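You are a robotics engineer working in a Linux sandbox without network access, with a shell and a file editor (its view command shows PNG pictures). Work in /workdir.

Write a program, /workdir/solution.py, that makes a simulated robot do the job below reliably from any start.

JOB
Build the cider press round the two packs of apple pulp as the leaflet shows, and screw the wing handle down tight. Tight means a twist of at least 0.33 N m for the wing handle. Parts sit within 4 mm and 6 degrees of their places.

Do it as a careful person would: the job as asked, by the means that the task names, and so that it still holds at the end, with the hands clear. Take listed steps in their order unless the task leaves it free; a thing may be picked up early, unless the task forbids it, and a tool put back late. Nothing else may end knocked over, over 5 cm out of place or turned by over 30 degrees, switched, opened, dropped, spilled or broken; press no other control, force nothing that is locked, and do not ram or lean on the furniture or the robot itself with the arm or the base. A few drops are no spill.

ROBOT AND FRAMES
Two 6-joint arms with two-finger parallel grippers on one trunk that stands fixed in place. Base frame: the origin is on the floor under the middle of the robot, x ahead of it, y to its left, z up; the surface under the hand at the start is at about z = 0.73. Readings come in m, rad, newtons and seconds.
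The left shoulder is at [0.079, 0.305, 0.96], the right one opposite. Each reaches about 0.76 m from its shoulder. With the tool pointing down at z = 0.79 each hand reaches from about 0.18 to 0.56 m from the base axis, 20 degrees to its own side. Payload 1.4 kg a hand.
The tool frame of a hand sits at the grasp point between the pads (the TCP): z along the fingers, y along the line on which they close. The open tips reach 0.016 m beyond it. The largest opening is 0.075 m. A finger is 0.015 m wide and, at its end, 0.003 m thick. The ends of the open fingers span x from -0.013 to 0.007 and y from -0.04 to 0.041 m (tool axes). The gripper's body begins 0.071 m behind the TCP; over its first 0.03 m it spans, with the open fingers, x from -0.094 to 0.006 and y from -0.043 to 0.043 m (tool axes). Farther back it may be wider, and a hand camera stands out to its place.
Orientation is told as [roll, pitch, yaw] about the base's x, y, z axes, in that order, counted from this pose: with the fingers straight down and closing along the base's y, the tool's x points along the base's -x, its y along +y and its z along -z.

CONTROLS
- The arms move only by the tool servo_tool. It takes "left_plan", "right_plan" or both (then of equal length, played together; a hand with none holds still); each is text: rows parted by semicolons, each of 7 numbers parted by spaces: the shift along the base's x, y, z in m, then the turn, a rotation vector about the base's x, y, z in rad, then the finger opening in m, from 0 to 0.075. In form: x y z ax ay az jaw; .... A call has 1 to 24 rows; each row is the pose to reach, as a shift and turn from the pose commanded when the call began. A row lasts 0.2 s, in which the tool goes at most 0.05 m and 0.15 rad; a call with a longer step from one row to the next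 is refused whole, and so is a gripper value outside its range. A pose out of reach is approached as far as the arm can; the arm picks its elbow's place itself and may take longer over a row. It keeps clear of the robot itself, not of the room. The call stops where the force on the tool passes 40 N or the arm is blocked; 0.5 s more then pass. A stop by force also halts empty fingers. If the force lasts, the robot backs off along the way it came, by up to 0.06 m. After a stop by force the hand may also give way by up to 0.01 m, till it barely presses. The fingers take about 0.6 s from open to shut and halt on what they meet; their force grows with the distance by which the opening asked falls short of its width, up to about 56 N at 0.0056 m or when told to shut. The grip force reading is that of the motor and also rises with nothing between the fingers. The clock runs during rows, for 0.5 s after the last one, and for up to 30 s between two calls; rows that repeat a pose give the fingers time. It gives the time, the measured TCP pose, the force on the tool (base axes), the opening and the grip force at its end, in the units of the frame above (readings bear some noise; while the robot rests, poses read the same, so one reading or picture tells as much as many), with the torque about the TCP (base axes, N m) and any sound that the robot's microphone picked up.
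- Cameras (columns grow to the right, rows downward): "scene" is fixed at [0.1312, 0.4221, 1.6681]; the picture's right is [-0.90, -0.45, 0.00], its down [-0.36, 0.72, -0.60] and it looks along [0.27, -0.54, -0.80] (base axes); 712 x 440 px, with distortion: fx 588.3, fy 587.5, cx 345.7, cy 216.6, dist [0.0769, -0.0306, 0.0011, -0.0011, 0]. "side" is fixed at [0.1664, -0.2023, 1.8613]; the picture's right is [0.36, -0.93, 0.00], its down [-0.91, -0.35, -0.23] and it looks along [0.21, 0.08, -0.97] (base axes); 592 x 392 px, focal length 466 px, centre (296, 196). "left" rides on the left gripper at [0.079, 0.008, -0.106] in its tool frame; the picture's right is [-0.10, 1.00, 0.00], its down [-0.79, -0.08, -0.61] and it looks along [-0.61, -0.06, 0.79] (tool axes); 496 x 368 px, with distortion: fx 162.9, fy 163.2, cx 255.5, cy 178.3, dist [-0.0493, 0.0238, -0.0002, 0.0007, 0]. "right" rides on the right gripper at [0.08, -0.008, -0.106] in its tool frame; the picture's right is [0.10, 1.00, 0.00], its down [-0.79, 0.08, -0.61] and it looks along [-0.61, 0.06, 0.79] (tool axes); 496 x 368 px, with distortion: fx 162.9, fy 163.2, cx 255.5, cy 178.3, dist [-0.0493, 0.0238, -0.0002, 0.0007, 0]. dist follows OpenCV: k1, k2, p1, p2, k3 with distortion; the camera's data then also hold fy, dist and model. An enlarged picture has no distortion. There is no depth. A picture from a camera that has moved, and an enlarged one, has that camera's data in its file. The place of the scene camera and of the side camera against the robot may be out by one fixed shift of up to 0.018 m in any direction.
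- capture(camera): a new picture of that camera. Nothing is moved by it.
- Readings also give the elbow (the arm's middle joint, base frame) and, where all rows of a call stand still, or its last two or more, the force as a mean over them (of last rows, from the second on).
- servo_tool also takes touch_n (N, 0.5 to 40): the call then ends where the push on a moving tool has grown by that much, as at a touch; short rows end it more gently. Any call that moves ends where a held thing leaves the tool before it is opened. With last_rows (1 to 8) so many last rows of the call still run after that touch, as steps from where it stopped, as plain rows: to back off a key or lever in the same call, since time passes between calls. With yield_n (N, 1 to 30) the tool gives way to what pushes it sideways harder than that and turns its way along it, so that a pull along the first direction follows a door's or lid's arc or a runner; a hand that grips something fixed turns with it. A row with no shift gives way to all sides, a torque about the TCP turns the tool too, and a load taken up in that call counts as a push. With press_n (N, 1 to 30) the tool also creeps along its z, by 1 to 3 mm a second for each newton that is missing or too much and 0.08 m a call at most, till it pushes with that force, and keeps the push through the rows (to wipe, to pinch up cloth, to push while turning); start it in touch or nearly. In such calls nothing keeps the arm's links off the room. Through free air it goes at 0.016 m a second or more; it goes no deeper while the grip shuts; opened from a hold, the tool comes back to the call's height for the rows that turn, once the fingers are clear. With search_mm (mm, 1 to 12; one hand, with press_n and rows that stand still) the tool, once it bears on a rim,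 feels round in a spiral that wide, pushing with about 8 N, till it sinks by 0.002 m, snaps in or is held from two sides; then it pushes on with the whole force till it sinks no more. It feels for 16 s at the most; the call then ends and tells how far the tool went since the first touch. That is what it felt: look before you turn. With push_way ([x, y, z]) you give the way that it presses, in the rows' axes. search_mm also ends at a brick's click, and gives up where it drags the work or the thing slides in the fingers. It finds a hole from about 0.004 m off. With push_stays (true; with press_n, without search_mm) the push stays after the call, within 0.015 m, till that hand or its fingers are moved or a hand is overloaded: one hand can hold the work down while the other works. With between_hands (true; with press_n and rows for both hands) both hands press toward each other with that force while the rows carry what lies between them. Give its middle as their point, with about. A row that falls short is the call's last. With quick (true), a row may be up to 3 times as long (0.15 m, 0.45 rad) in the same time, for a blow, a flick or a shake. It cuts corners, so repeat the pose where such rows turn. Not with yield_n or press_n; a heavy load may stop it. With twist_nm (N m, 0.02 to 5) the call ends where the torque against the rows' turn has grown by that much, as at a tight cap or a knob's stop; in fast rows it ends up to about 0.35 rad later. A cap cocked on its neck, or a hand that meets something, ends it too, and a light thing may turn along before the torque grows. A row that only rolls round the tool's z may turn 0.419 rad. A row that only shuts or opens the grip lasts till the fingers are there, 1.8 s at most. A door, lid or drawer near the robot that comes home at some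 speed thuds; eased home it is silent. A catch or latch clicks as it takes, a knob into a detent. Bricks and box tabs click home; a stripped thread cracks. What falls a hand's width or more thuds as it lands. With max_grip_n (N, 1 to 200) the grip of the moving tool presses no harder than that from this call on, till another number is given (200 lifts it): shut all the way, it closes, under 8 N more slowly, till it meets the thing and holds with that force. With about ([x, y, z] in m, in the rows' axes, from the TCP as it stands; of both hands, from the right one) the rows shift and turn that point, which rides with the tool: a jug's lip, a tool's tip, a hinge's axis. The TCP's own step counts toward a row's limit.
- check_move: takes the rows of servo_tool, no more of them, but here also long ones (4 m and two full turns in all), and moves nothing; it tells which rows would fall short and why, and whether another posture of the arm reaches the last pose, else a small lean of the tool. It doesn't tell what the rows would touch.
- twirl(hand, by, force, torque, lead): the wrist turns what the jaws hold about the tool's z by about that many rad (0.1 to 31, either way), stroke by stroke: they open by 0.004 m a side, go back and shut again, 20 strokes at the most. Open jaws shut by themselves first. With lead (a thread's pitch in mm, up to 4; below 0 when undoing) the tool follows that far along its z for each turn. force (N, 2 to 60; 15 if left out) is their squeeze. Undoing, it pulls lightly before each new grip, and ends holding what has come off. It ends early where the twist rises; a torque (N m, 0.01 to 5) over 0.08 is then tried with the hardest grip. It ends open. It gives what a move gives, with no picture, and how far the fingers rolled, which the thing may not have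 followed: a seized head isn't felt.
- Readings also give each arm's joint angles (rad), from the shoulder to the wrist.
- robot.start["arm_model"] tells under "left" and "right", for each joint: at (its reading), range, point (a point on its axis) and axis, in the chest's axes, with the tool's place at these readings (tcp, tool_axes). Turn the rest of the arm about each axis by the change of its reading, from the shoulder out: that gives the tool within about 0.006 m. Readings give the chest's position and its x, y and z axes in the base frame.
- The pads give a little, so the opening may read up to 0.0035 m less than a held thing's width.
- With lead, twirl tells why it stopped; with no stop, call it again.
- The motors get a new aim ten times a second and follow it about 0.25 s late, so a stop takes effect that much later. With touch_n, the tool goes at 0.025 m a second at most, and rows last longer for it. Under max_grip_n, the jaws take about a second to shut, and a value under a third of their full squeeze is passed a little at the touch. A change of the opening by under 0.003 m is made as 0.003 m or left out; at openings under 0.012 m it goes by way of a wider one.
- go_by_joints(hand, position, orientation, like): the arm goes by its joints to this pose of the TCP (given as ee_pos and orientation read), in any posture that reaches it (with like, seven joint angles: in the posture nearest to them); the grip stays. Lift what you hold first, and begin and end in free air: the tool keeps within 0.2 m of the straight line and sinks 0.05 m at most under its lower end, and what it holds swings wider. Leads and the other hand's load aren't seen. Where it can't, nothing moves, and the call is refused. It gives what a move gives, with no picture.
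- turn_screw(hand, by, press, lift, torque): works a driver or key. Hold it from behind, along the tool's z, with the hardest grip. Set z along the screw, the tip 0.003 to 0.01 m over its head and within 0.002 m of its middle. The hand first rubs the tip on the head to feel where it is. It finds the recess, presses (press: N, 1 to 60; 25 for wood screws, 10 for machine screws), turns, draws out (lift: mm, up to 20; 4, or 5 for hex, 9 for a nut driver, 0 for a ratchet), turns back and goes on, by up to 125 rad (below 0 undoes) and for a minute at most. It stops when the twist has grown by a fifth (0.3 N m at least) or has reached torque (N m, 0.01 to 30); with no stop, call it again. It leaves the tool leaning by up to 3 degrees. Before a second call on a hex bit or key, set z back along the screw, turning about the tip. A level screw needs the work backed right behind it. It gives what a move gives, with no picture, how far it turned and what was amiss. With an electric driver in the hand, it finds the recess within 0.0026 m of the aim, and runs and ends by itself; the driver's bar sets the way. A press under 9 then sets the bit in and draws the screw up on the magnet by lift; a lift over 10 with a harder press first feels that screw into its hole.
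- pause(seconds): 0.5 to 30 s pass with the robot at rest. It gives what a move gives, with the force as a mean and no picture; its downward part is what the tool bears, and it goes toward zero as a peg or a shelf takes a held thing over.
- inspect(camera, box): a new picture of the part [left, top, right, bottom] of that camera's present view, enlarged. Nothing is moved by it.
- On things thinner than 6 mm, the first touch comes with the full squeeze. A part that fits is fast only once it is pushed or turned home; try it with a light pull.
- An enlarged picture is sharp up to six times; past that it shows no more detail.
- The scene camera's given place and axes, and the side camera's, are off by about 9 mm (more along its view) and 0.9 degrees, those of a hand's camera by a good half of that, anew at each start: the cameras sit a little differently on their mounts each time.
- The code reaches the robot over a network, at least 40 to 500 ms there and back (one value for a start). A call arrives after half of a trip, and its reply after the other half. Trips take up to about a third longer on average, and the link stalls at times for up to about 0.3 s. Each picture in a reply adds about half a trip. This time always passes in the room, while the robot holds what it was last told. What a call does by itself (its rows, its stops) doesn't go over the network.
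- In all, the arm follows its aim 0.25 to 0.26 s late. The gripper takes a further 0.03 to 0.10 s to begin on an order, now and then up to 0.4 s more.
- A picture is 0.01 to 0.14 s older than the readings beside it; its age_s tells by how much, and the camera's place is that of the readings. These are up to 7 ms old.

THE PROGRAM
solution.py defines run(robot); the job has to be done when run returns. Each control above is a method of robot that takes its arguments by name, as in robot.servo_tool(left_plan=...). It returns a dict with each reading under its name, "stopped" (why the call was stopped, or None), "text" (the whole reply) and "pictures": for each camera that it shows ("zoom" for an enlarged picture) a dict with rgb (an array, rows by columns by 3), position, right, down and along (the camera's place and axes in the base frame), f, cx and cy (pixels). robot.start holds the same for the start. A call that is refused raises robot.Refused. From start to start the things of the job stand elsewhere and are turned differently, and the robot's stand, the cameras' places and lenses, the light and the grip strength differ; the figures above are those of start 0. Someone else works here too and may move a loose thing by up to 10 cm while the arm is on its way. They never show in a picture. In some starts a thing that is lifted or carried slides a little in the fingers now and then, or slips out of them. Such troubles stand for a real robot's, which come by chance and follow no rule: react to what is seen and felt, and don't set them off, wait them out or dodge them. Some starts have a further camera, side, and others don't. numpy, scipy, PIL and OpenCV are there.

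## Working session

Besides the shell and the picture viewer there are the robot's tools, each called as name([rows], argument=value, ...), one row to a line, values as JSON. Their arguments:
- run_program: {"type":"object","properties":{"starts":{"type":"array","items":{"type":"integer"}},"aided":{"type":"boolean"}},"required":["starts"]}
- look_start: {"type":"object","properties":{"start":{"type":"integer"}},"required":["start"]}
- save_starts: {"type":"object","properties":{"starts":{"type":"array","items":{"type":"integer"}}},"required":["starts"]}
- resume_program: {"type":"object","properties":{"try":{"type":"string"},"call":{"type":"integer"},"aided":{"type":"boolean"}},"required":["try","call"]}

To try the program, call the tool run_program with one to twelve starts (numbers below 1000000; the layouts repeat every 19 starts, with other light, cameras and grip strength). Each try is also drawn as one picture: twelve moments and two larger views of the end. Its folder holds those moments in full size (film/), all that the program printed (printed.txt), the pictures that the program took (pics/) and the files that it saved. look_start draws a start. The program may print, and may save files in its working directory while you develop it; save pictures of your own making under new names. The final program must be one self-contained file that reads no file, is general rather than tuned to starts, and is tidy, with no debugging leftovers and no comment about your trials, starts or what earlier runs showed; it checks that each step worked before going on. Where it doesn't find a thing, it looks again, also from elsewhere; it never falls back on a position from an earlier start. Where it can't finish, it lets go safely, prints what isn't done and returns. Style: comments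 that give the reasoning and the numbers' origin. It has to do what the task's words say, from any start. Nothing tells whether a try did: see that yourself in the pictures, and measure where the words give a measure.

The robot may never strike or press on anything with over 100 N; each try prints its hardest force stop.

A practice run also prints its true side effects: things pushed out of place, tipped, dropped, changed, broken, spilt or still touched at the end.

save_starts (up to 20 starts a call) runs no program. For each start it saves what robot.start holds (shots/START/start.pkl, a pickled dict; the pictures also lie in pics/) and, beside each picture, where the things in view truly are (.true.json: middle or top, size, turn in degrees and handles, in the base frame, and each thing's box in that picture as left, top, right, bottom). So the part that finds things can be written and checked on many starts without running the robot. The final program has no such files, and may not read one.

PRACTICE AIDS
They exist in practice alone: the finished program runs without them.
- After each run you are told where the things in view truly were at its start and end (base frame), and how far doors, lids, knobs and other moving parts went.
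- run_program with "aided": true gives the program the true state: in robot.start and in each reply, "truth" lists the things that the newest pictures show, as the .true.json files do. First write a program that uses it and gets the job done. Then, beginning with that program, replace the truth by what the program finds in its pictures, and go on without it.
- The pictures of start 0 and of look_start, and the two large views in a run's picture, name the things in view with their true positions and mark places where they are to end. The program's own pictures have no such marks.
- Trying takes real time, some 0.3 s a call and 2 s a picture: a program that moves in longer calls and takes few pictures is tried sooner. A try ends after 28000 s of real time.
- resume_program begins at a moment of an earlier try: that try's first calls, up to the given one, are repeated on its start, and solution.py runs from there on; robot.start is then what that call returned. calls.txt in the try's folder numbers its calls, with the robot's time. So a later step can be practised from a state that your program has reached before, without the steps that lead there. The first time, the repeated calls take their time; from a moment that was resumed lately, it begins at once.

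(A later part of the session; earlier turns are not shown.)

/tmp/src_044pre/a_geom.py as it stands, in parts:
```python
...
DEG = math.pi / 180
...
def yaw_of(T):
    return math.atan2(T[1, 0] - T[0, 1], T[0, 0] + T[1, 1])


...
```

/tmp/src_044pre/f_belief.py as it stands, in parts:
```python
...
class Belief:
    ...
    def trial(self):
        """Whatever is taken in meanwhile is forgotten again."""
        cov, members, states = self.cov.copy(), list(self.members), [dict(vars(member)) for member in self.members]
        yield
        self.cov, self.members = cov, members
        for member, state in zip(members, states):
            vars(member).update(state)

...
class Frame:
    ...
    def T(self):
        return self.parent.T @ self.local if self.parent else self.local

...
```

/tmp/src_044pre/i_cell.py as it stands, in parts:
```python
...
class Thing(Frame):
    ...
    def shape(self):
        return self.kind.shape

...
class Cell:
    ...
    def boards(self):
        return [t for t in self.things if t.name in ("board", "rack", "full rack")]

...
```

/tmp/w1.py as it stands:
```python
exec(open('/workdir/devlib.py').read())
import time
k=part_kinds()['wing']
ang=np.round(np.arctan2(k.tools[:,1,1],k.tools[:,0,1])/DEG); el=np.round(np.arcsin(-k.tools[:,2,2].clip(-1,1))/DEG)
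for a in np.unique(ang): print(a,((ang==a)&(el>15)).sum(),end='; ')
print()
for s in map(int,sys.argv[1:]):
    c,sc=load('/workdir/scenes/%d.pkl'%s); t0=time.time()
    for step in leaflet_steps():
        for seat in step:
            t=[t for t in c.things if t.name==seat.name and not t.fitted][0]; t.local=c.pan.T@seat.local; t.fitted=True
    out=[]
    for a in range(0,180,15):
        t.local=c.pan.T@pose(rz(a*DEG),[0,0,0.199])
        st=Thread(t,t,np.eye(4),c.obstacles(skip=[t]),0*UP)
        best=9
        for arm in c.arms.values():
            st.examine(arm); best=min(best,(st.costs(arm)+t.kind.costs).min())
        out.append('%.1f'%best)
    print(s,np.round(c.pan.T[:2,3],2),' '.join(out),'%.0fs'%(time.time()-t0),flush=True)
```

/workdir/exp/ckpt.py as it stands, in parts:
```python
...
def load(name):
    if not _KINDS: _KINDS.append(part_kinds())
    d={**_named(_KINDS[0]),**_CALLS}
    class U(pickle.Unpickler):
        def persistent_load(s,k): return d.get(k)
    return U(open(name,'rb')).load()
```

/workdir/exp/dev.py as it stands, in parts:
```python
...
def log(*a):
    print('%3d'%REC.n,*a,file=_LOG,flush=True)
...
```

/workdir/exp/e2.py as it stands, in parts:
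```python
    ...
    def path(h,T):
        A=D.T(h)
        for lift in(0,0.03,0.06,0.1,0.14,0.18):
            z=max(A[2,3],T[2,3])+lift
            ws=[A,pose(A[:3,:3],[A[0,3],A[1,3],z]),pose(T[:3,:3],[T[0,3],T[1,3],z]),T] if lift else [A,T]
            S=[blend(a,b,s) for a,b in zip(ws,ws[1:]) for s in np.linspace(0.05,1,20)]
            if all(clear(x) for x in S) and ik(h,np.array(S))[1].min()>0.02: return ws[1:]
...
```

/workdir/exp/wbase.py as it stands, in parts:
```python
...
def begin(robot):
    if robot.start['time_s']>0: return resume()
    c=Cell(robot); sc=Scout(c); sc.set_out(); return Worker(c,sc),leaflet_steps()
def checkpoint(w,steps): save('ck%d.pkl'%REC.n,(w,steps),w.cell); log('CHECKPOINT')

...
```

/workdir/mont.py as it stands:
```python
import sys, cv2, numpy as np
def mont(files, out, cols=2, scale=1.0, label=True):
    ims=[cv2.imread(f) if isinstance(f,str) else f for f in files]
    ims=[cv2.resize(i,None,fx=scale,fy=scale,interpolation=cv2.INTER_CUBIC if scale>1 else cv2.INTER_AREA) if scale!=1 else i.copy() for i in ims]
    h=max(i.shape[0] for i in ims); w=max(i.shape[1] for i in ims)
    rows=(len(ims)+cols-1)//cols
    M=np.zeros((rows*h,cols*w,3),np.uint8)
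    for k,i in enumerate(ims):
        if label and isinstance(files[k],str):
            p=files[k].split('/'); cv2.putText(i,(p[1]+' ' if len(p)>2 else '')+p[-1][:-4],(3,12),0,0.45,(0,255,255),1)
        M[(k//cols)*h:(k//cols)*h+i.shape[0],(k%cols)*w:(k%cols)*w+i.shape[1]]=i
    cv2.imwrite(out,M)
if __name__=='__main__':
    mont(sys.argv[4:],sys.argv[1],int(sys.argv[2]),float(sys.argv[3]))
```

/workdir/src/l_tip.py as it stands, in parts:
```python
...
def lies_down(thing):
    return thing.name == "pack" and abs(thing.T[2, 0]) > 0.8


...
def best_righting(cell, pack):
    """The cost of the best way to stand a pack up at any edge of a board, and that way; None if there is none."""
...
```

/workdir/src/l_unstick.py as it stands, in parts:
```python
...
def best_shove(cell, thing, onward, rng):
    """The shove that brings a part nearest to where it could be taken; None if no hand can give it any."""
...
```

```bash
cd /workdir && cat exp/w2.py exp/wbase.py exp/w1.py; ls runs/043_start83/*.pkl runs/043_start76/*.pkl runs/043_start80/*.pkl | tr '\n' ' '; export OMP_NUM_THREADS=1; (nohup python3 dm/s5.py new 88 238 262 585 587 618 748 894 931 933 958 1216 1219 1562 1566 239 297 448 613 651 666 674 677 969 1046 1107 1135 >> dm/sh2.txt 2>&1 &) ; W=170 ./lg 043_start83 'TROUBLE|PLAN' | head -20;  W=170 ./lg 043_start80 'TROUBLE|PLAN' | head -20
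```

```text
def main(robot,s):
    """Only the next N seats."""
    w,steps=begin(robot)
    for _ in range(int(open('/workdir/count.txt').read())):
        if steps[0][0].name=='stave' and len(steps[0])==8: steps[0]=stave_order(w.cell,steps[0])
        w.fill(steps[0][0]); steps[0].pop(0)
        if not steps[0]: steps.pop(0)
        if not steps: break
    print('ok',REC.n)
def desc(c):
    T=c.T@c.grip; return '%s e%d o%d d%d c%.1f'%(np.round(T[:2,3],2),math.asin(min(1,-T[2,2]))/DEG,(c.opening-c.width)*1000,c.drop*1000,c.cost)
def state(call,tag):
    th=call.station.thing; arm=call.arm; R=call.T[:3,:3]; foot=th.shape.middle*[1,1,0]
    log(tag,'off',mm((apply(th.T,foot)-apply(call.T,foot))@R),dg(gap(call.T,th.T)[1]@R),'F',arm.force,'aim-read',mm(gap(arm.reading,arm.aim)[0]),'gap',mm(arm.opening),'t',REC.last['time_s'])
def wrap_method(cls,name,before=None,after=None):
    f=getattr(cls,name)
    def g(self,*a,**k):
        if before: before(self,*a,**k)
        r=f(self,*a,**k)
        if after: after(r,self,*a,**k)
        return r
    setattr(cls,name,g)
_plan=plan
def plan(cell,things,seat,begun):
    t=time.process_time(); r=_plan(cell,things,seat,begun)
    if not r: log('PLAN none',seat.name,[(np.round(t.middle,3),np.round(t.T[2,:3],2)) for t in things][:2]); return r
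    a,b=r
    log('PLAN',seat.name,int(yaw_of(seat.local)/DEG),'%s w%d z%d: %s > %s %s'%(a.arm.hand,a.width*1000,1000*apply(a.grip,[0,0,.006])[2],desc(a),desc(b),'SEAT' if b.station.seat else 'REST'),'fallen'*fallen(a.station.thing),'%.0fs'%(time.process_time()-t)); return a,b
def _taken(r,w,call):
    arm=call.arm; log('taken gap',mm(arm.opening),'width',mm(call.width),'F',arm.force,'aim-read',mm(gap(arm.reading,arm.aim)[0]),'grip',REC.last[arm.hand+'_grasp_force'])
wrap_method(Worker,'take',after=_taken)
def _inhand(r,w,call,*a):
    d,t=gap(np.eye(4),call.arm.held.local@call.grip); log('in hand',mm(d),dg(t),'' if r is call else 'REVISED '+desc(r)); state(r,'  ')
wrap_method(Worker,'in_hand',after=_inhand)
wrap_method(Worker,'lower',before=lambda w,call,h,st: state(call,'lower from'),after=lambda r,w,call,h,st: state(call,'lower to %.0f %s'%(h*1000,r)+(' steer %s'%mm(st[:2]) if st.any() else '')))
def _seated(r,w,th,seat):
    P=w.cell.pan.T@seat.local; P=min([P@T for T in th.kind.turns],key=lambda T:norm(gap(T,th.T)[1]))
    if norm(P[:3,3]-th.T[:3,3])<0.05: log('SEATED' if r<0.8 else 'NOT SEATED',th.name,mm((th.middle-apply(P,th.shape.middle))@P[:3,:3]),dg(gap(P,th.T)[1]@P[:3,:3]),'t',REC.last['time_s'])
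    else: log('NOT SEATED, rests at',np.round(th.middle,3),'up',np.round(th.T[2,:3],2))
wrap_method(Worker,'misfit',after=_seated)
_ex=Scout.examine
def examine(self,*a):
    t=Cell.track; Cell.track=_track
    try: return _ex(self,*a)
    finally: Cell.track=t
Scout.examine=examine
def resume():
    import glob
    run,n=open('/workdir/resume.txt').read().split(); REC.n=int(n)
    return load(glob.glob('/workdir/runs/%s*/ck%s.pkl'%(run,n))[0])
def begin(robot):
    if robot.start['time_s']>0: return resume()
    c=Cell(robot); sc=Scout(c); sc.set_out(); return Worker(c,sc),leaflet_steps()
def checkpoint(w,steps): save('ck%d.pkl'%REC.n,(w,steps),w.cell); log('CHECKPOINT')

wrap_method(Worker,'recover',before=lambda w,arm,thing: log('TROUBLE',str(sys.exc_info()[1])[:90],'held',bool(arm.held),'gap',mm(arm.opening),'at',np.round(thing.middle,3),'t',REC.last['time_s']))
_where=Worker.whereabouts
def whereabouts(self,thing):
    was=thing.middle; r=_where(self,thing)
    if r is not thing or norm(r.middle-was)>0.006: log('TROUBLE over:','same' if r is thing else 'found anew','moved',mm(r.middle-was),'up',np.round(r.T[2,:3],2))
    return r
Worker.whereabouts=whereabouts
_fa=find_again
def find_again(scout,thing,guesses=()):
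    was=thing.middle; r=_fa(scout,thing,guesses); log('TROUBLE hunted',r.name,'moved',mm(r.middle-was),'to',np.round(r.middle,3),'up',np.round(r.T[2,:3],2),'t',REC.last['time_s']); return r
wrap_method(Hunt,'best',after=lambda r,h,sc,name,g,spot: log('TROUBLE  rating %.2f'%r[0],name,len(h.shots),np.round(apply(r[1],h.cell.kinds[name].shape.middle),3),np.round(r[1][2,:3],2)))
wrap_method(Worker,'push',before=lambda w,th,p: log('PLAN push TROUBLE',type(p).__name__,getattr(p,'press',None),getattr(p,'square',None),p.arm.hand,th.name,np.round(th.middle,3),np.round(th.T[2,:3],2),'tool',np.round(p.tools[0][:3,2],2),'by',mm((p.tools[-1]-p.tools[0])[:3,3]),'want',np.round(apply(p.end,th.shape.middle),3),dg(gap(th.T,p.end)[1])),after=lambda r,w,th,p: log('TROUBLE pushed to',np.round(r.middle,3),np.round(r.T[2,:3],2),'off',dg(gap(p.end,r.T)[1]),REC.last['time_s']))
_WATCH=[]
def _moved(r,arm,*a):
    if _WATCH:
        tip=apply(arm.T,Handle.TIP)-_WATCH[0].wing.T[:3,3]; a=math.atan2(tip[1],tip[0])
        log('wing push at %.0f r %.1f z %.1f'%(a/DEG,1000*norm(tip[:2]),1000*tip[2]),'F',np.round(arm.force@rz(a),1))
wrap_method(Arm,'move',after=_moved)
for _n in ('crank','tighten'): wrap_method(Handle,_n,before=lambda h,*a:_WATCH.append(h),after=lambda r,h,*a:_WATCH.clear())
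wrap_method(Handle,'choose_push',after=lambda r,h: log('WING push',r[0].hand,np.round(r[1][:3,2],2),np.round(r[1][:3,0],2),'point',mm(r[2]),'dir',np.round(-r[3][:2,1],2)))
def _located(r,h):
    L=inv(h.cell.pan.T)@h.wing.T; log('WING at',mm(L[:3,3]),'yaw %.0f tilt %.1f gap %.1f'%(yaw_of(h.wing.T)/DEG,tilt_of(L)/DEG,1000*h.gap()),'pan',mm(h.cell.pan.T[:2,3]),dg(yaw_of(h.cell.pan.T)))
wrap_method(Handle,'locate',after=_located)
wrap_method(Handle,'choose_round',after=lambda r,h,z: log('WING round',r[0].hand,dg(r[1:3])))
wrap_method(Handle,'crank',after=lambda r,h,*a: log('WING cranked, stopped',r,'expect yaw %.0f'%(yaw_of(h.wing.T)/DEG)))
wrap_method(Handle,'tighten',after=lambda r,h: log('WING tight',r))
wrap_method(Worker,'start_thread',after=lambda r,w,call: log('WING started',mm((inv(w.cell.pan.T)@call.arm.held.T)[:3,3]),'stroke',dg(gap(call.arm.held.T,call.T)[1][2])))
def main(robot,s):
    w,steps=begin(robot)
    try:
        while steps:
            if steps[0][0].name=='stave' and len(steps[0])==8: steps[0]=stave_order(w.cell,steps[0])
            checkpoint(w,steps)
            w.fill(steps[0][0])
            steps[0].pop(0)
            if not steps[0]: steps.pop(0)
        checkpoint(w,steps)
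        h=Handle(w,[t for t in w.cell.things if t.name=='wing'][0])
        _t=h.tighten
        def tighten(): checkpoint(w,steps); return _t()
        h.tighten=tighten
        h.screw_down(); print('done',REC.n)
    except Trouble as e:
        log('TROUBLE, giving up',traceback.format_exc()[-700:]); print('gave up:',e,REC.n); checkpoint(w,steps)
    stand_clear(w)
runs/043_start76/ck166.pkl runs/043_start76/ck202.pkl runs/043_start76/ck237.pkl runs/043_start76/ck272.pkl runs/043_start76/ck310.pkl runs/043_start76/ck345.pkl runs/043_start76/ck379.pkl runs/043_start76/ck418.pkl runs/043_start76/ck472.pkl runs/043_start76/ck57.pkl runs/043_start76/ck91.pkl runs/043_start76/rec.pkl runs/043_start80/ck128.pkl runs/043_start80/ck274.pkl runs/043_start80/ck311.pkl runs/043_start80/ck345.pkl runs/043_start80/ck420.pkl runs/043_start80/ck455.pkl runs/043_start80/ck491.pkl runs/043_start80/ck55.pkl runs/043_start80/ck562.pkl runs/043_start80/ck599.pkl runs/043_start80/ck631.pkl runs/043_start80/ck693.pkl runs/043_start80/ck727.pkl runs/043_start80/ck787.pkl runs/043_start80/ck823.pkl runs/043_start80/ck856.pkl runs/043_start80/ck891.pkl runs/043_start80/ck938.pkl runs/043_start80/ck977.pkl runs/043_start80/rec.pkl runs/043_start83/ck159.pkl runs/043_start83/ck194.pkl runs/043_start83/ck230.pkl runs/043_start83/ck267.pkl runs/043_start83/ck297.pkl runs/043_start83/ck330.pkl runs/043_start83/ck366.pkl runs/043_start83/ck398.pkl runs/043_start83/ck425.pkl runs/043_start83/ck458.pkl runs/043_start83/ck492.pkl runs/043_start83/ck558.pkl runs/043_start83/ck56.pkl runs/043_start83/ck622.pkl runs/043_start83/ck651.pkl runs/043_start83/ck686.pkl runs/043_start83/ck739.pkl runs/043_start83/ck90.pkl runs/043_start83/rec.pkl  56 PLAN pack 0 left w38 z84: [0.36 0.5 ] e83 o22 d0 c0.0 > [0.5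  0.16] e82 o22 d1 c0.5 SEAT  2s
 90 PLAN pack 180 right w37 z74: [0.28 0.29] e26 o12 d0 c0.2 > [0.36 0.01] e45 o22 d1 c1.5 REST fallen 20s
125 PLAN pack 180 right w37 z84: [0.35 0.01] e36 o22 d0 c0.0 > [0.46 0.11] e37 o12 d1 c0.5 SEAT  6s
159 PLAN stave -22 left w42 z106: [0.41 0.46] e67 o22 d0 c0.0 > [0.54 0.12] e67 o22 d1 c0.3 SEAT  1s
194 PLAN stave 67 left w42 z98: [0.47 0.46] e82 o22 d0 c0.0 > [0.5 0.2] e82 o22 d1 c0.5 SEAT  4s
230 PLAN stave -67 left w11 z106: [0.53 0.45] e45 o22 d0 c0.0 > [0.51 0.08] e45 o22 d5 c0.5 SEAT  2s
267 PLAN stave -112 left w11 z106: [0.41 0.37] e30 o22 d0 c0.1 > [0.46 0.08] e30 o22 d5 c0.3 SEAT  2s
297 PLAN stave 112 left w11 z106: [0.47 0.37] e82 o22 d0 c0.0 > [0.45 0.19] e82 o22 d5 c0.4 SEAT  3s
330 PLAN stave 22 left w11 z105: [0.52 0.36] e52 o22 d0 c0.1 > [0.53 0.17] e52 o22 d9 c0.5 SEAT  2s
366 PLAN stave -157 left w11 z106: [0.58 0.44] e30 o22 d0 c0.5 > [0.42 0.12] e29 o22 d5 c0.3 SEAT  3s
398 PLAN stave 157 left w42 z105: [0.56 0.37] e30 o22 d0 c0.0 > [0.41 0.16] e30 o6 d9 c2.1 SEAT  3s
425 PLAN hoop 0 left w5 z32: [ 0.52 -0.03] e52 o22 d0 c0.6 > [0.47 0.2 ] e52 o22 d5 c0.3 SEAT  1s
458 PLAN plate 0 left w59 z33: [ 0.41 -0.08] e35 o15 d0 c0.0 > [0.5  0.14] e37 o15 d12 c0.8 SEAT  3s
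492 PLAN plate 180 right w15 z33: [ 0.42 -0.19] e81 o21 d0 c0.0 > [ 0.45 -0.16] e82 o21 d1 c1.3 REST  8s
525 PLAN plate 180 right w59 z33: [ 0.45 -0.15] e38 o15 d0 c0.0 > [0.45 0.13] e37 o15 d4 c0.3 SEAT  2s
558 PLAN block 0 right w36 z15: [ 0.55 -0.21] e52 o12 d0 c0.4 > [0.37 0.01] e52 o12 d1 c1.6 REST  3s
582 PLAN block 0 left w36 z15: [0.37 0.01] e52 o12 d0 c0.9 > [0.48 0.14] e52 o22 d1 c0.1 SEAT  1s
622 PLAN collar 0 left w38 z14: [ 0.35 -0.19] e43 o22 d0 c0.5 > [0.47 0.14] e45 o22 d1 c0.1 SEAT  3s
651 PLAN wing 0 left w30 z22: [ 0.31 -0.04] e59 o22 d0 c0.1 > [0.48 0.14] e60 o22 d0 c0.0 SEAT  12s
 55 PLAN pack 0 left w40 z84: [0.38 0.4 ] e82 o22 d0 c0.0 > [0.45 0.18] e82 o22 d1 c1.3 REST  15s
 87 PLAN pack 0 left w37 z84: [0.44 0.15] e37 o22 d0 c0.1 > [0.56 0.06] e37 o22 d1 c0.2 SEAT  3s
128 PLAN none pack [(array([0.295, 0.298, 0.749]), array([ 1., -0.,  0.]))]
128 PLAN righting left skew -29.22 run -0.2 False [-0.05 -0.25 -0.97]
150 PLAN none pack [(array([0.312, 0.265, 0.748]), array([1.  , 0.02, 0.01]))]
150 PLAN righting left skew -4.21 run 1.6 False [ 0.  0. -1.]
173 PLAN none pack [(array([0.315, 0.263, 0.749]), array([1., 0., 0.]))]
173 PLAN righting left skew -2.37 run 0.7 True [ 0.  0. -1.]
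201 PLAN pack 180 left w40 z83: [0.37 0.27] e53 o22 d0 c0.0 > [ 0.36 -0.08] e52 o22 d1 c1.3 REST  16s
235 PLAN pack 180 right w37 z84: [ 0.34 -0.07] e38 o22 d0 c0.1 > [0.51 0.  ] e37 o12 d5 c1.1 SEAT  2s
274 PLAN stave -67 right w11 z106: [0.47 0.29] e7 o22 d0 c0.3 > [ 0.56 -0.02] e7 o22 d1 c0.3 SEAT  2s
311 PLAN stave 67 left w11 z106: [0.46 0.38] e45 o22 d0 c0.0 > [0.55 0.09] e45 o22 d5 c0.4 SEAT  2s
345 PLAN stave -22 left w42 z98: [0.57 0.3 ] e37 o22 d0 c0.0 > [0.46 0.28] e37 o22 d1 c1.3 REST  2s
381 PLAN stave -22 right w11 z111: [0.47 0.28] e15 o22 d0 c0.3 > [0.59 0.01] e14 o22 d9 c0.7 SEAT  1s
420 PLAN stave 22 left w11 z106: [0.51 0.38] e45 o22 d0 c0.1 > [0.59 0.07] e45 o22 d5 c0.4 SEAT  1s
455 PLAN stave 157 left w42 z98: [0.51 0.29] e22 o22 d0 c0.0 > [0.47 0.05] e22 o22 d1 c0.1 SEAT  5s
491 PLAN stave -112 left w42 z98: [0.56 0.39] e22 o22 d0 c0.0 > [0.45 0.39] e22 o22 d1 c1.3 REST  4s
526 PLAN stave -112 left w11 z106: [0.46 0.39] e37 o22 d0 c0.0 > [ 0.52 -0.03] e37 o22 d5 c0.3 SEAT  2s
562 PLAN stave 112 left w42 z105: [0.61 0.3 ] e20 o22 d0 c0.0 > [0.5 0.1] e20 o6 d1 c2.1 SEAT  2s
599 PLAN stave -157 left w42 z105: [0.61 0.39] e30 o22 d0 c0.0 > [ 0.47 -0.  ] e30 o6 d9 c2.1 SEAT  2s
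```

```bash
cd /workdir && cat > exp/t13.py <<'EOF'
def main(robot,s):
    w,steps=begin(robot); c=w.cell
    for pack in [t for t in c.things if lies_down(t)]:
        for _ in range(4):
            if not lies_down(pack): break
            cost,push=best_righting(c,pack); log('TROUBLE righting cost',cost)
            if not push: break
            pack=w.push(pack,push)
        print('up',np.round(pack.T[2,:3],2),np.round(pack.middle,3))
EOF
./mk.sh exp/t13.py; echo "043_start83 90" > resume.txt; cat mk.sh; ls runs | tail -3
```

```text
#!/bin/bash
# mk.sh exp/eX.py : development build ; mk.sh final : the real thing
cd /workdir
if [ "$1" = final ]; then cat src/*.py > solution.py; else cat src/*.py exp/dev.py exp/wbase.py "$@" > solution.py; fi
python3 -m py_compile solution.py
045_start76
046_start18
047_start1
```

resume_program(try="043_start83", call=90)

```text
start 83: the program ran to its end; ended at 199 s after 0 calls; force stops 0; side effects: none; picture: runs/048_start83/film.png
truly, at the start (base frame, m): press pan middle [0.461, 0.147, 0.838], turned -83.0 degrees; oak stave middle [0.577, 0.465, 0.796], turned -93.0 degrees; oak stave middle [0.572, 0.375, 0.796], turned -93.0 degrees; oak stave middle [0.522, 0.468, 0.796], turned -93.0 degrees; oak stave middle [0.517, 0.378, 0.796], turned -93.0 degrees; oak stave middle [0.467, 0.471, 0.796], turned -93.0 degrees; oak stave middle [0.462, 0.381, 0.796], turned -93.0 degrees; oak stave middle [0.412, 0.473, 0.796], turned -93.0 degrees; oak stave middle [0.407, 0.384, 0.796], turned -93.0 degrees; pack of apple pulp middle [0.352, 0.488, 0.786], turned -93.0 degrees; half round plate middle [0.406, -0.072, 0.757], turned -85.0 degrees; pack of apple pulp middle [0.269, 0.338, 0.751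], turned 152.0 degrees; half round plate middle [0.416, -0.183, 0.757], turned -85.0 degrees; basket hoop middle [0.522, -0.087, 0.759], turned -85.0 degrees; bridge block middle [0.549, -0.198, 0.751], turned -85.0 degrees; thrust collar middle [0.349, -0.184, 0.746], turned -47.0 degrees
truly, at the end (base frame, m): press pan middle [0.461, 0.147, 0.838], turned -83.0 degrees; oak stave middle [0.577, 0.465, 0.796], turned -93.0 degrees; oak stave middle [0.572, 0.375, 0.796], turned -93.0 degrees; oak stave middle [0.522, 0.468, 0.796], turned -93.0 degrees; oak stave middle [0.517, 0.378, 0.796], turned -93.0 degrees; oak stave middle [0.467, 0.471, 0.796], turned -93.0 degrees; oak stave middle [0.462, 0.381, 0.796], turned -93.0 degrees; oak stave middle [0.412, 0.473, 0.796], turned -93.0 degrees; oak stave middle [0.407, 0.384, 0.796], turned -93.0 degrees; pack of apple pulp middle [0.503, 0.152, 0.807], turned -83.0 degrees; half round plate middle [0.406, -0.072, 0.757], turned -85.0 degrees; pack of apple pulp middle [0.269, 0.338, 0.751], turned 152.0 degrees; half round plate middle [0.416, -0.183, 0.757], turned -85.0 degrees; basket hoop middle [0.522, -0.087, 0.759], turned -85.0 degrees; bridge block middle [0.549, -0.198, 0.751], turned -85.0 degrees; thrust collar middle [0.349, -0.184, 0.746], turned -47.0 degrees
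up [-0.99  0.16  0.  ] [0.274 0.328 0.751]
```

```bash
cd /workdir && cat > /tmp/q.py <<'EOF'
import sys; sys.path.insert(0,'/workdir')
from devlib import *
for f in ('runs/043_start76/ck57.pkl','runs/043_start83/ck90.pkl','runs/043_start80/ck128.pkl'):
    w,steps=load(f)[:2]; c=w.cell
    for p in [t for t in c.things if lies_down(t)]:
        cost,push=best_righting(c,p); print(f,np.round(p.middle,3),np.round(p.T[:3,2],2),np.round(p.T[2,:3],2),cost,push and (push.arm.hand,push.skew/DEG,push.run))
    print([ (np.round(b.T[:2,3],3),int(yaw_of(b.T)/DEG),b.shape.high) for b in c.boards()])
EOF
python3 /tmp/q.py; cat dm/sh2.txt | tail -n +10
```

```text
runs/043_start76/ck57.pkl [ 0.307 -0.08   0.75 ] [-0.74 -0.67  0.  ] [-1.  0.  0.] inf None
runs/043_start76/ck57.pkl [0.312 0.133 0.751] [-0.63 -0.78  0.  ] [-0.97  0.25  0.  ] 1.2072332233892535 ('left', 53.971862453253955, np.float64(0.004928992673990051))
[(array([ 0.506, -0.511]), 0, array([0.15 , 0.115, 0.008])), (array([0.502, 0.075]), -2, array([0.15  , 0.115 , 0.0303]))]
runs/043_start83/ck90.pkl [0.274 0.328 0.751] [-0.46 -0.89  0.  ] [-0.99  0.16  0.  ] inf None
[(array([ 0.463, -0.134]), 5, array([0.15 , 0.115, 0.008])), (array([0.464, 0.417]), -2, array([0.15  , 0.115 , 0.0303]))]
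runs/043_start80/ck128.pkl [0.295 0.298 0.749] [-0.89  0.45  0.  ] [ 1. -0.  0.] 0.782718163116517 ('left', -29.215654659604, np.float64(-0.00020383315228589827))
[(array([0.506, 0.339]), 2, array([0.15  , 0.115 , 0.0303])), (array([ 0.495, -0.248]), 0, array([0.15 , 0.115, 0.008]))]
  File "/workdir/src/l_tip.py", line 81, in best_righting
    for board, side, end in itertools.product(cell.boards() * level, range(4), (0, PACK_H)):
                                              ~~~~~~~~~~~~~~^~~~~~~
TypeError: can't multiply sequence by non-int of type 'numpy.bool'
88 76_57_pack [ 0.62  -0.086  0.754] up [-0.99 -0.13  0.1 ] table | right after 3 213s
```

```bash
cd /workdir && echo "043_start76 57" > resume.txt
```

```text
(no output)
```

resume_program(try="043_start76", call=57)

```text
start 76: the program ran to its end; ended at 126 s after 27 calls; force stops 0; side effects: none; picture: runs/049_start76/film.png
truly, at the start (base frame, m): press pan middle [0.519, -0.228, 0.838], turned -84.0 degrees; oak stave middle [0.621, 0.115, 0.796], turned -93.0 degrees; oak stave middle [0.616, 0.026, 0.796], turned -93.0 degrees; oak stave middle [0.566, 0.118, 0.796], turned -93.0 degrees; oak stave middle [0.561, 0.028, 0.796], turned -93.0 degrees; oak stave middle [0.511, 0.121, 0.796], turned -93.0 degrees; oak stave middle [0.506, 0.031, 0.796], turned -93.0 degrees; oak stave middle [0.456, 0.124, 0.796], turned -93.0 degrees; oak stave middle [0.451, 0.034, 0.796], turned -93.0 degrees; pack of apple pulp middle [0.314, 0.134, 0.751], turned 141.0 degrees; half round plate middle [0.463, -0.452, 0.757], turned -90.0 degrees; pack of apple pulp middle [0.309, -0.078, 0.75], turned 132.0 degrees; half round plate middle [0.462, -0.564, 0.757], turned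 -90.0 degrees; basket hoop middle [0.576, -0.478, 0.759], turned -90.0 degrees; bridge block middle [0.593, -0.591, 0.751], turned -90.0 degrees; thrust collar middle [0.351, -0.62, 0.743], turned -43.0 degrees
truly, at the end (base frame, m): press pan middle [0.519, -0.228, 0.838], turned -84.0 degrees; oak stave middle [0.623, 0.115, 0.796], turned -93.0 degrees; oak stave middle [0.618, 0.025, 0.796], turned -93.0 degrees; oak stave middle [0.569, 0.118, 0.796], turned -93.0 degrees; oak stave middle [0.563, 0.028, 0.796], turned -93.0 degrees; oak stave middle [0.514, 0.121, 0.796], turned -93.0 degrees; oak stave middle [0.508, 0.031, 0.796], turned -93.0 degrees; oak stave middle [0.459, 0.125, 0.796], turned -93.0 degrees; oak stave middle [0.453, 0.035, 0.796], turned -93.0 degrees; pack of apple pulp middle [0.314, 0.186, 0.752], turned 108.0 degrees; half round plate middle [0.463, -0.452, 0.757], turned -90.0 degrees; pack of apple pulp middle [0.309, -0.078, 0.75], turned 132.0 degrees; half round plate middle [0.462, -0.564, 0.757], turned -90.0 degrees; basket hoop middle [0.576, -0.478, 0.759], turned -90.0 degrees; bridge block middle [0.593, -0.591, 0.751], turned -90.0 degrees; thrust collar middle [0.351, -0.62, 0.743], turned -43.0 degrees
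up [-1.  0.  0.] [ 0.307 -0.08   0.75 ]
up [-0.93  0.38 -0.  ] [0.313 0.184 0.754]
```

```bash
cd /workdir && W=220 ./lg 049_start76 'TROUBLE|PLAN'; cat dm/sh2.txt | tail -n +13
```

```text
 57 TROUBLE righting cost inf
 57 TROUBLE righting cost 1.2072332233892535
 57 PLAN push TROUBLE Righting None False left pack [0.312 0.133 0.751] [-0.97  0.25  0.  ] tool [ 0.  0. -1.] by [-25.9 100.2   0. ] want [0.31  0.181 0.751] [ -0.     0.   -53.97]
 84 TROUBLE pushed to [0.313 0.184 0.754] [-0.93  0.38 -0.  ] off [-7.63 -1.07 20.03] 124.5
 84 TROUBLE righting cost inf
TypeError: can't multiply sequence by non-int of type 'numpy.bool'
88 76_57_pack [ 0.62  -0.086  0.754] up [-0.99 -0.13  0.1 ] table | right after 3 213s
```

View /workdir/runs/049_start76/film.png

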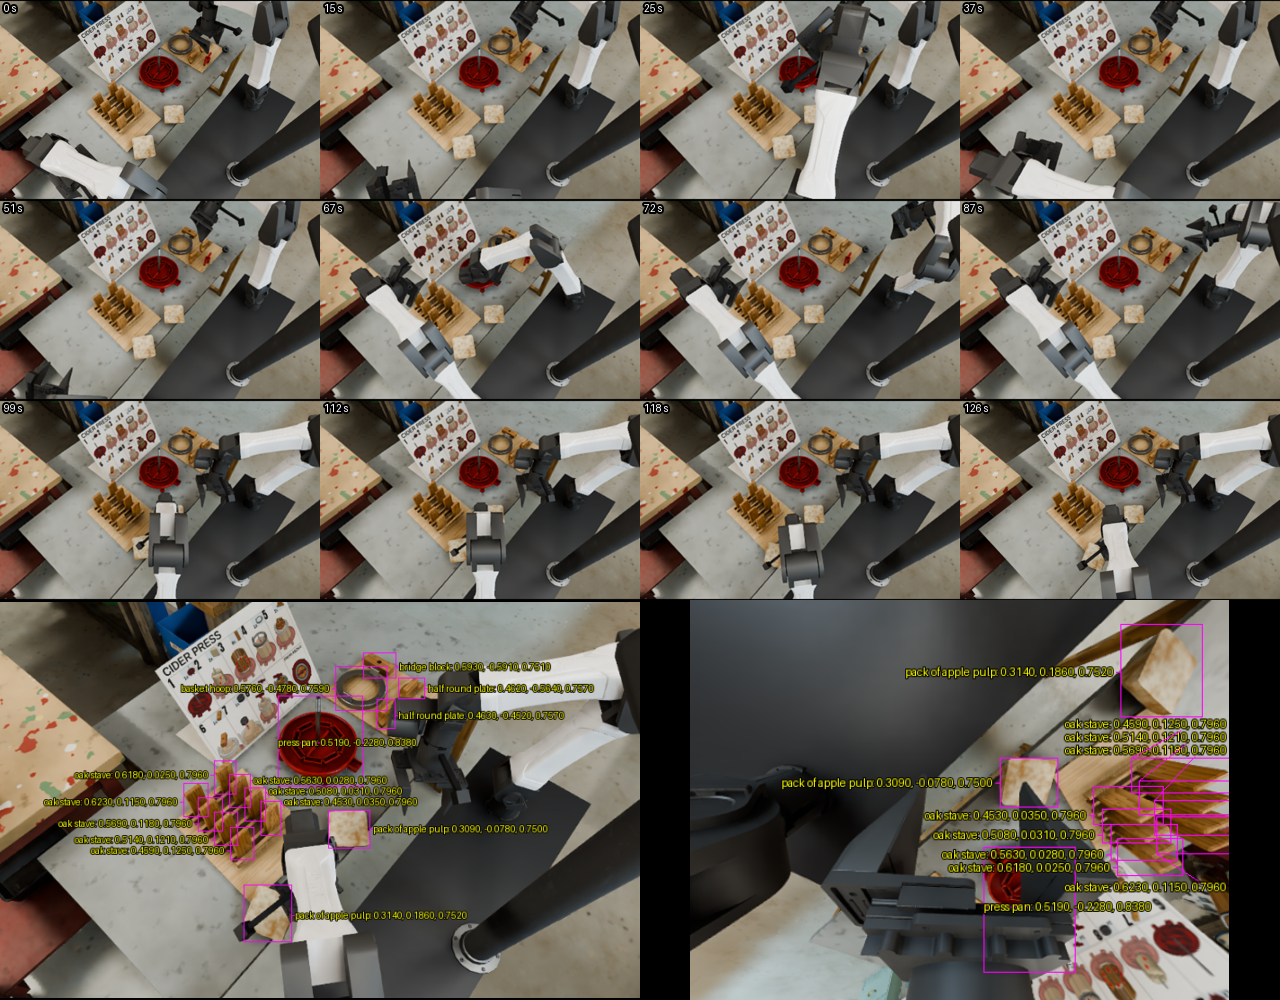

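```bash
cd /workdir && cat > exp/t13.py <<'EOF'
def main(robot,s):
    global prospect
    w,steps=begin(robot); c=w.cell
    def prospect(cell,thing,T,onward):
        with cell.belief.trial():
            thing.parent,thing.local=None,T
            return best_righting(cell,thing)[0]
    for pack in [t for t in c.things if lies_down(t)]:
        for k in range(8):
            if not lies_down(pack): break
            cost,push=best_righting(c,pack); log('TROUBLE righting cost',cost); checkpoint(w,steps)
            if not push: push=best_shove(c,pack,None,np.random.default_rng(k))
            if not push: break
            pack=w.push(pack,push)
        print('up',np.round(pack.T[2,:3],2),np.round(pack.middle,3))
EOF
./mk.sh exp/t13.py
```

```text
(no output)
```

resume_program(try="043_start76", call=57)

```text
start 76: the program ran to its end; ended at 346 s after 142 calls; force stops 0; side effects: none; picture: runs/050_start76/film.png
truly, at the start (base frame, m): press pan middle [0.519, -0.228, 0.838], turned -84.0 degrees; oak stave middle [0.621, 0.115, 0.796], turned -93.0 degrees; oak stave middle [0.616, 0.026, 0.796], turned -93.0 degrees; oak stave middle [0.566, 0.118, 0.796], turned -93.0 degrees; oak stave middle [0.561, 0.028, 0.796], turned -93.0 degrees; oak stave middle [0.511, 0.121, 0.796], turned -93.0 degrees; oak stave middle [0.506, 0.031, 0.796], turned -93.0 degrees; oak stave middle [0.456, 0.124, 0.796], turned -93.0 degrees; oak stave middle [0.451, 0.034, 0.796], turned -93.0 degrees; pack of apple pulp middle [0.314, 0.134, 0.751], turned 141.0 degrees; half round plate middle [0.463, -0.452, 0.757], turned -90.0 degrees; pack of apple pulp middle [0.309, -0.078, 0.75], turned 132.0 degrees; half round plate middle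 [0.462, -0.564, 0.757], turned -90.0 degrees; basket hoop middle [0.576, -0.478, 0.759], turned -90.0 degrees; bridge block middle [0.593, -0.591, 0.751], turned -90.0 degrees; thrust collar middle [0.351, -0.62, 0.743], turned -43.0 degrees
truly, at the end (base frame, m): press pan middle [0.519, -0.228, 0.838], turned -84.0 degrees; oak stave middle [0.628, 0.118, 0.796], turned -96.0 degrees; oak stave middle [0.619, 0.029, 0.796], turned -96.0 degrees; oak stave middle [0.573, 0.124, 0.796], turned -96.0 degrees; oak stave middle [0.564, 0.034, 0.796], turned -96.0 degrees; oak stave middle [0.518, 0.129, 0.796], turned -96.0 degrees; oak stave middle [0.51, 0.04, 0.796], turned -96.0 degrees; oak stave middle [0.464, 0.135, 0.796], turned -96.0 degrees; oak stave middle [0.455, 0.045, 0.796], turned -96.0 degrees; pack of apple pulp middle [0.376, 0.19, 0.786], turned 86.0 degrees; half round plate middle [0.463, -0.452, 0.757], turned -90.0 degrees; pack of apple pulp middle [0.379, -0.011, 0.786], turned 174.0 degrees; half round plate middle [0.462, -0.564, 0.757], turned -90.0 degrees; basket hoop middle [0.576, -0.478, 0.759], turned -90.0 degrees; bridge block middle [0.593, -0.591, 0.751], turned -90.0 degrees; thrust collar middle [0.351, -0.62, 0.743], turned -43.0 degrees
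up [-0.08  0.06  1.  ] [ 0.373 -0.016  0.78 ]
up [ 0. -0.  1.] [0.381 0.188 0.788]
```

```bash
cd /workdir; W=220 ./lg 050_start76 'TROUBLE|PLAN'; cat dm/sh2.txt | tail -n +13
```

```text
 57 TROUBLE righting cost inf
 57 PLAN push TROUBLE Shove 0.0 None right pack [ 0.307 -0.08   0.75 ] [-1.  0.  0.] tool [-0.15 -0.27 -0.95] by [ 39.6 -43.8   0. ] want [ 0.341 -0.101  0.75 ] [ 0.15  0.04 17.25]
 74 TROUBLE over: same moved [-2.  -7.9  2.3] up [-0.97 -0.25 -0.  ]
 74 TROUBLE pushed to [ 0.339 -0.109  0.752] [-0.97 -0.25 -0.  ] off [ 7.87 12.   -5.36] 142.7
 74 TROUBLE righting cost 1.2729473568641105
 74 PLAN push TROUBLE Righting None False right pack [ 0.339 -0.109  0.752] [-0.97 -0.25 -0.  ] tool [ 0.14  0.4  -0.91] by [80.7 12.2  0. ] want [ 0.387 -0.081  0.752] [ 0.    0.   32.81]
 93 TROUBLE over: same moved [-11.8   7.6  -1.1] up [-0.97 -0.25 -0.  ]
 93 TROUBLE pushed to [ 0.375 -0.073  0.751] [-0.97 -0.25 -0.  ] off [ 0.18 -0.   -0.88] 177.2
 93 TROUBLE righting cost 0.040254342770989014
 93 PLAN push TROUBLE Righting None True right pack [ 0.375 -0.073  0.751] [-0.97 -0.25 -0.  ] tool [ 0.03  0.42 -0.91] by [ 10.5 126.4  93.3] want [ 0.379 -0.011  0.784] [-89.74   6.81  -0.82]
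120 TROUBLE over: same moved [-6.9 -4.6 -4. ] up [-0.08  0.06  1.  ]
120 TROUBLE pushed to [ 0.373 -0.016  0.78 ] [-0.08  0.06  1.  ] off [ 2.85 -4.32  1.17] 215.5
120 TROUBLE righting cost 1.46114835632171
120 PLAN push TROUBLE Righting None False left pack [0.315 0.133 0.751] [-0.97  0.25  0.  ] tool [ 0.  0. -1.] by [-17.6 113.3  -0. ] want [0.32  0.191 0.751] [ -0.     0.   -56.43]
147 TROUBLE pushed to [0.32  0.194 0.754] [-0.93  0.36  0.01] off [-6.94  0.03 19.84] 253.0
147 TROUBLE righting cost inf
147 PLAN push TROUBLE Shove 0.0 None left pack [0.32  0.194 0.754] [-0.93  0.36  0.01] tool [ 0.  0. -1.] by [25.  14.6  0. ] want [0.33  0.194 0.75 ] [21.19  3.13 -8.49]
161 TROUBLE over: same moved [-8.4  4.2  3.7] up [-0.93  0.38 -0.  ]
161 TROUBLE pushed to [0.322 0.198 0.754] [-0.93  0.38 -0.  ] off [-21.96  -2.24  -1.11] 279.6
161 TROUBLE righting cost inf
161 PLAN push TROUBLE Shove 0.0 None left pack [0.322 0.198 0.754] [-0.93  0.38 -0.  ] tool [ 0.  0. -1.] by [24.4 15.7  0. ] want [0.33  0.198 0.75 ] [22.1   0.12 -9.8 ]
174 TROUBLE over: same moved [-5.4 -5.1  1.6] up [-1.   -0.01  0.01]
174 TROUBLE pushed to [0.324 0.193 0.752] [-1.   -0.01  0.01] off [ 0.57  0.35 -0.93] 307.4
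174 TROUBLE righting cost 0.13231246840348132
174 PLAN push TROUBLE Righting None True left pack [0.324 0.193 0.752] [-1.   -0.01  0.01] tool [ 0.21 -0.02 -0.98] by [127.8 -13.7  91.3] want [0.384 0.187 0.784] [ 9.59 89.49  0.16]
199 TROUBLE pushed to [0.381 0.188 0.788] [ 0. -0.  1.] off [-0.05 -0.33  2.23] 345.6
TypeError: can't multiply sequence by non-int of type 'numpy.bool'
88 76_57_pack [ 0.62  -0.086  0.754] up [-0.99 -0.13  0.1 ] table | right after 3 213s
238 77_56_pack [ 0.315 -0.141  0.75 ] up [ 1.  0. -0.] table | FAIL after 8 238s
262 78_58_pack [0.447 0.048 0.749] up [-0.99 -0.14  0.  ] table | FAIL after 8 329s
```

```bash
cd /workdir && echo "043_start80 128" > resume.txt; echo 1 > count.txt; ./mk.sh exp/w2.py
```

```text
(no output)
```

resume_program(try="043_start80", call=128)

```text
start 80: the program ran to its end; ended at 430 s after 143 calls; force stops 0; side effects: none; picture: runs/051_start80/film.png
truly, at the start (base frame, m): press pan middle [0.524, 0.025, 0.838], turned -83.0 degrees; oak stave middle [0.621, 0.383, 0.796], turned -87.0 degrees; oak stave middle [0.625, 0.293, 0.796], turned -87.0 degrees; oak stave middle [0.566, 0.381, 0.796], turned -87.0 degrees; oak stave middle [0.57, 0.291, 0.796], turned -87.0 degrees; oak stave middle [0.511, 0.378, 0.796], turned -87.0 degrees; oak stave middle [0.515, 0.288, 0.796], turned -87.0 degrees; oak stave middle [0.456, 0.376, 0.796], turned -87.0 degrees; oak stave middle [0.46, 0.286, 0.796], turned -87.0 degrees; pack of apple pulp middle [0.38, 0.398, 0.786], turned -140.0 degrees; half round plate middle [0.45, -0.197, 0.757], turned -90.0 degrees; pack of apple pulp middle [0.297, 0.293, 0.75], turned -117.0 degrees; half round plate middle [0.449, -0.309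, 0.757], turned -90.0 degrees; basket hoop middle [0.563, -0.223, 0.759], turned -90.0 degrees; bridge block middle [0.58, -0.336, 0.751], turned -90.0 degrees; thrust collar middle [0.34, -0.343, 0.745], turned -164.0 degrees
truly, at the end (base frame, m): press pan middle [0.524, 0.025, 0.838], turned -83.0 degrees; oak stave middle [0.627, 0.384, 0.796], turned -87.0 degrees; oak stave middle [0.632, 0.294, 0.796], turned -87.0 degrees; oak stave middle [0.572, 0.381, 0.796], turned -87.0 degrees; oak stave middle [0.577, 0.292, 0.796], turned -87.0 degrees; oak stave middle [0.517, 0.379, 0.796], turned -87.0 degrees; oak stave middle [0.522, 0.289, 0.796], turned -87.0 degrees; oak stave middle [0.462, 0.376, 0.796], turned -87.0 degrees; oak stave middle [0.467, 0.286, 0.796], turned -87.0 degrees; pack of apple pulp middle [0.564, 0.031, 0.807], turned -84.0 degrees; half round plate middle [0.45, -0.197, 0.757], turned -90.0 degrees; pack of apple pulp middle [0.507, 0.022, 0.807], turned 97.0 degrees; half round plate middle [0.449, -0.309, 0.757], turned -90.0 degrees; basket hoop middle [0.563, -0.223, 0.759], turned -90.0 degrees; bridge block middle [0.58, -0.336, 0.751], turned -90.0 degrees; thrust collar middle [0.34, -0.343, 0.745], turned -164.0 degrees
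ok 271
```

```bash
cd /workdir; W=220 ./lg 051_start80 'TROUBLE|PLAN|SEATED'; cat dm/sh2.txt | tail -n +16
```

```text
128 PLAN none pack [(array([0.295, 0.298, 0.749]), array([ 1., -0.,  0.]))]
128 PLAN push TROUBLE Righting None False left pack [0.295 0.298 0.749] [ 1. -0.  0.] tool [-0.05 -0.25 -0.97] by [  3.  -57.2   0. ] want [0.312 0.27  0.749] [-0.   -0.   29.22]
150 TROUBLE pushed to [0.312 0.265 0.748] [1.   0.02 0.01] off [ 1.04  0.12 -4.14] 247.5
150 NOT SEATED, rests at [0.312 0.265 0.748] up [1.   0.02 0.01]
150 PLAN none pack [(array([0.312, 0.265, 0.748]), array([1.  , 0.02, 0.01]))]
150 PLAN push TROUBLE Righting None False left pack [0.312 0.265 0.748] [1.   0.02 0.01] tool [ 0.  0. -1.] by [-2.9 -8.4  0. ] want [0.317 0.261 0.748] [-0.   -0.    4.34]
172 TROUBLE pushed to [0.317 0.263 0.748] [ 1. -0.  0.] off [-1.01 -0.19  0.25] 278.2
172 NOT SEATED, rests at [0.317 0.263 0.748] up [ 1. -0.  0.]
172 PLAN none pack [(array([0.317, 0.263, 0.748]), array([ 1., -0.,  0.]))]
172 PLAN push TROUBLE Righting None True left pack [0.317 0.263 0.748] [ 1. -0.  0.] tool [ 0.  0. -1.] by [124.9   6.4  94.8] want [0.376 0.266 0.785] [-4.8  89.87 -0.19]
200 TROUBLE pushed to [0.374 0.265 0.785] [-0.    0.01  1.  ] off [ 0.52 -0.03  0.07] 315.8
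200 NOT SEATED, rests at [0.374 0.265 0.785] up [-0.    0.01  1.  ]
200 PLAN pack 180 left w40 z83: [0.37 0.27] e53 o22 d0 c0.0 > [ 0.36 -0.08] e52 o22 d1 c1.3 REST  13s
230 NOT SEATED, rests at [ 0.362 -0.08   0.777] up [-0. -0.  1.]
230 PLAN pack 180 right w37 z84: [ 0.34 -0.07] e37 o22 d0 c0.1 > [0.51 0.  ] e37 o12 d5 c1.1 SEAT  2s
271 SEATED pack [ 2.1  0.6 -0.7] [-0.15 -0.03 -0.48] t 429.7
262 78_58_pack [0.447 0.048 0.749] up [-0.99 -0.14  0.  ] table | FAIL after 8 329s
585 83_56_pack [0.45  0.294 0.755] up [-0.86  0.51  0.04] table | right after 3 195s
587 83_56_pack [0.526 0.285 0.775] up [-0.76 -0.6   0.23] table | right after 5 215s
```

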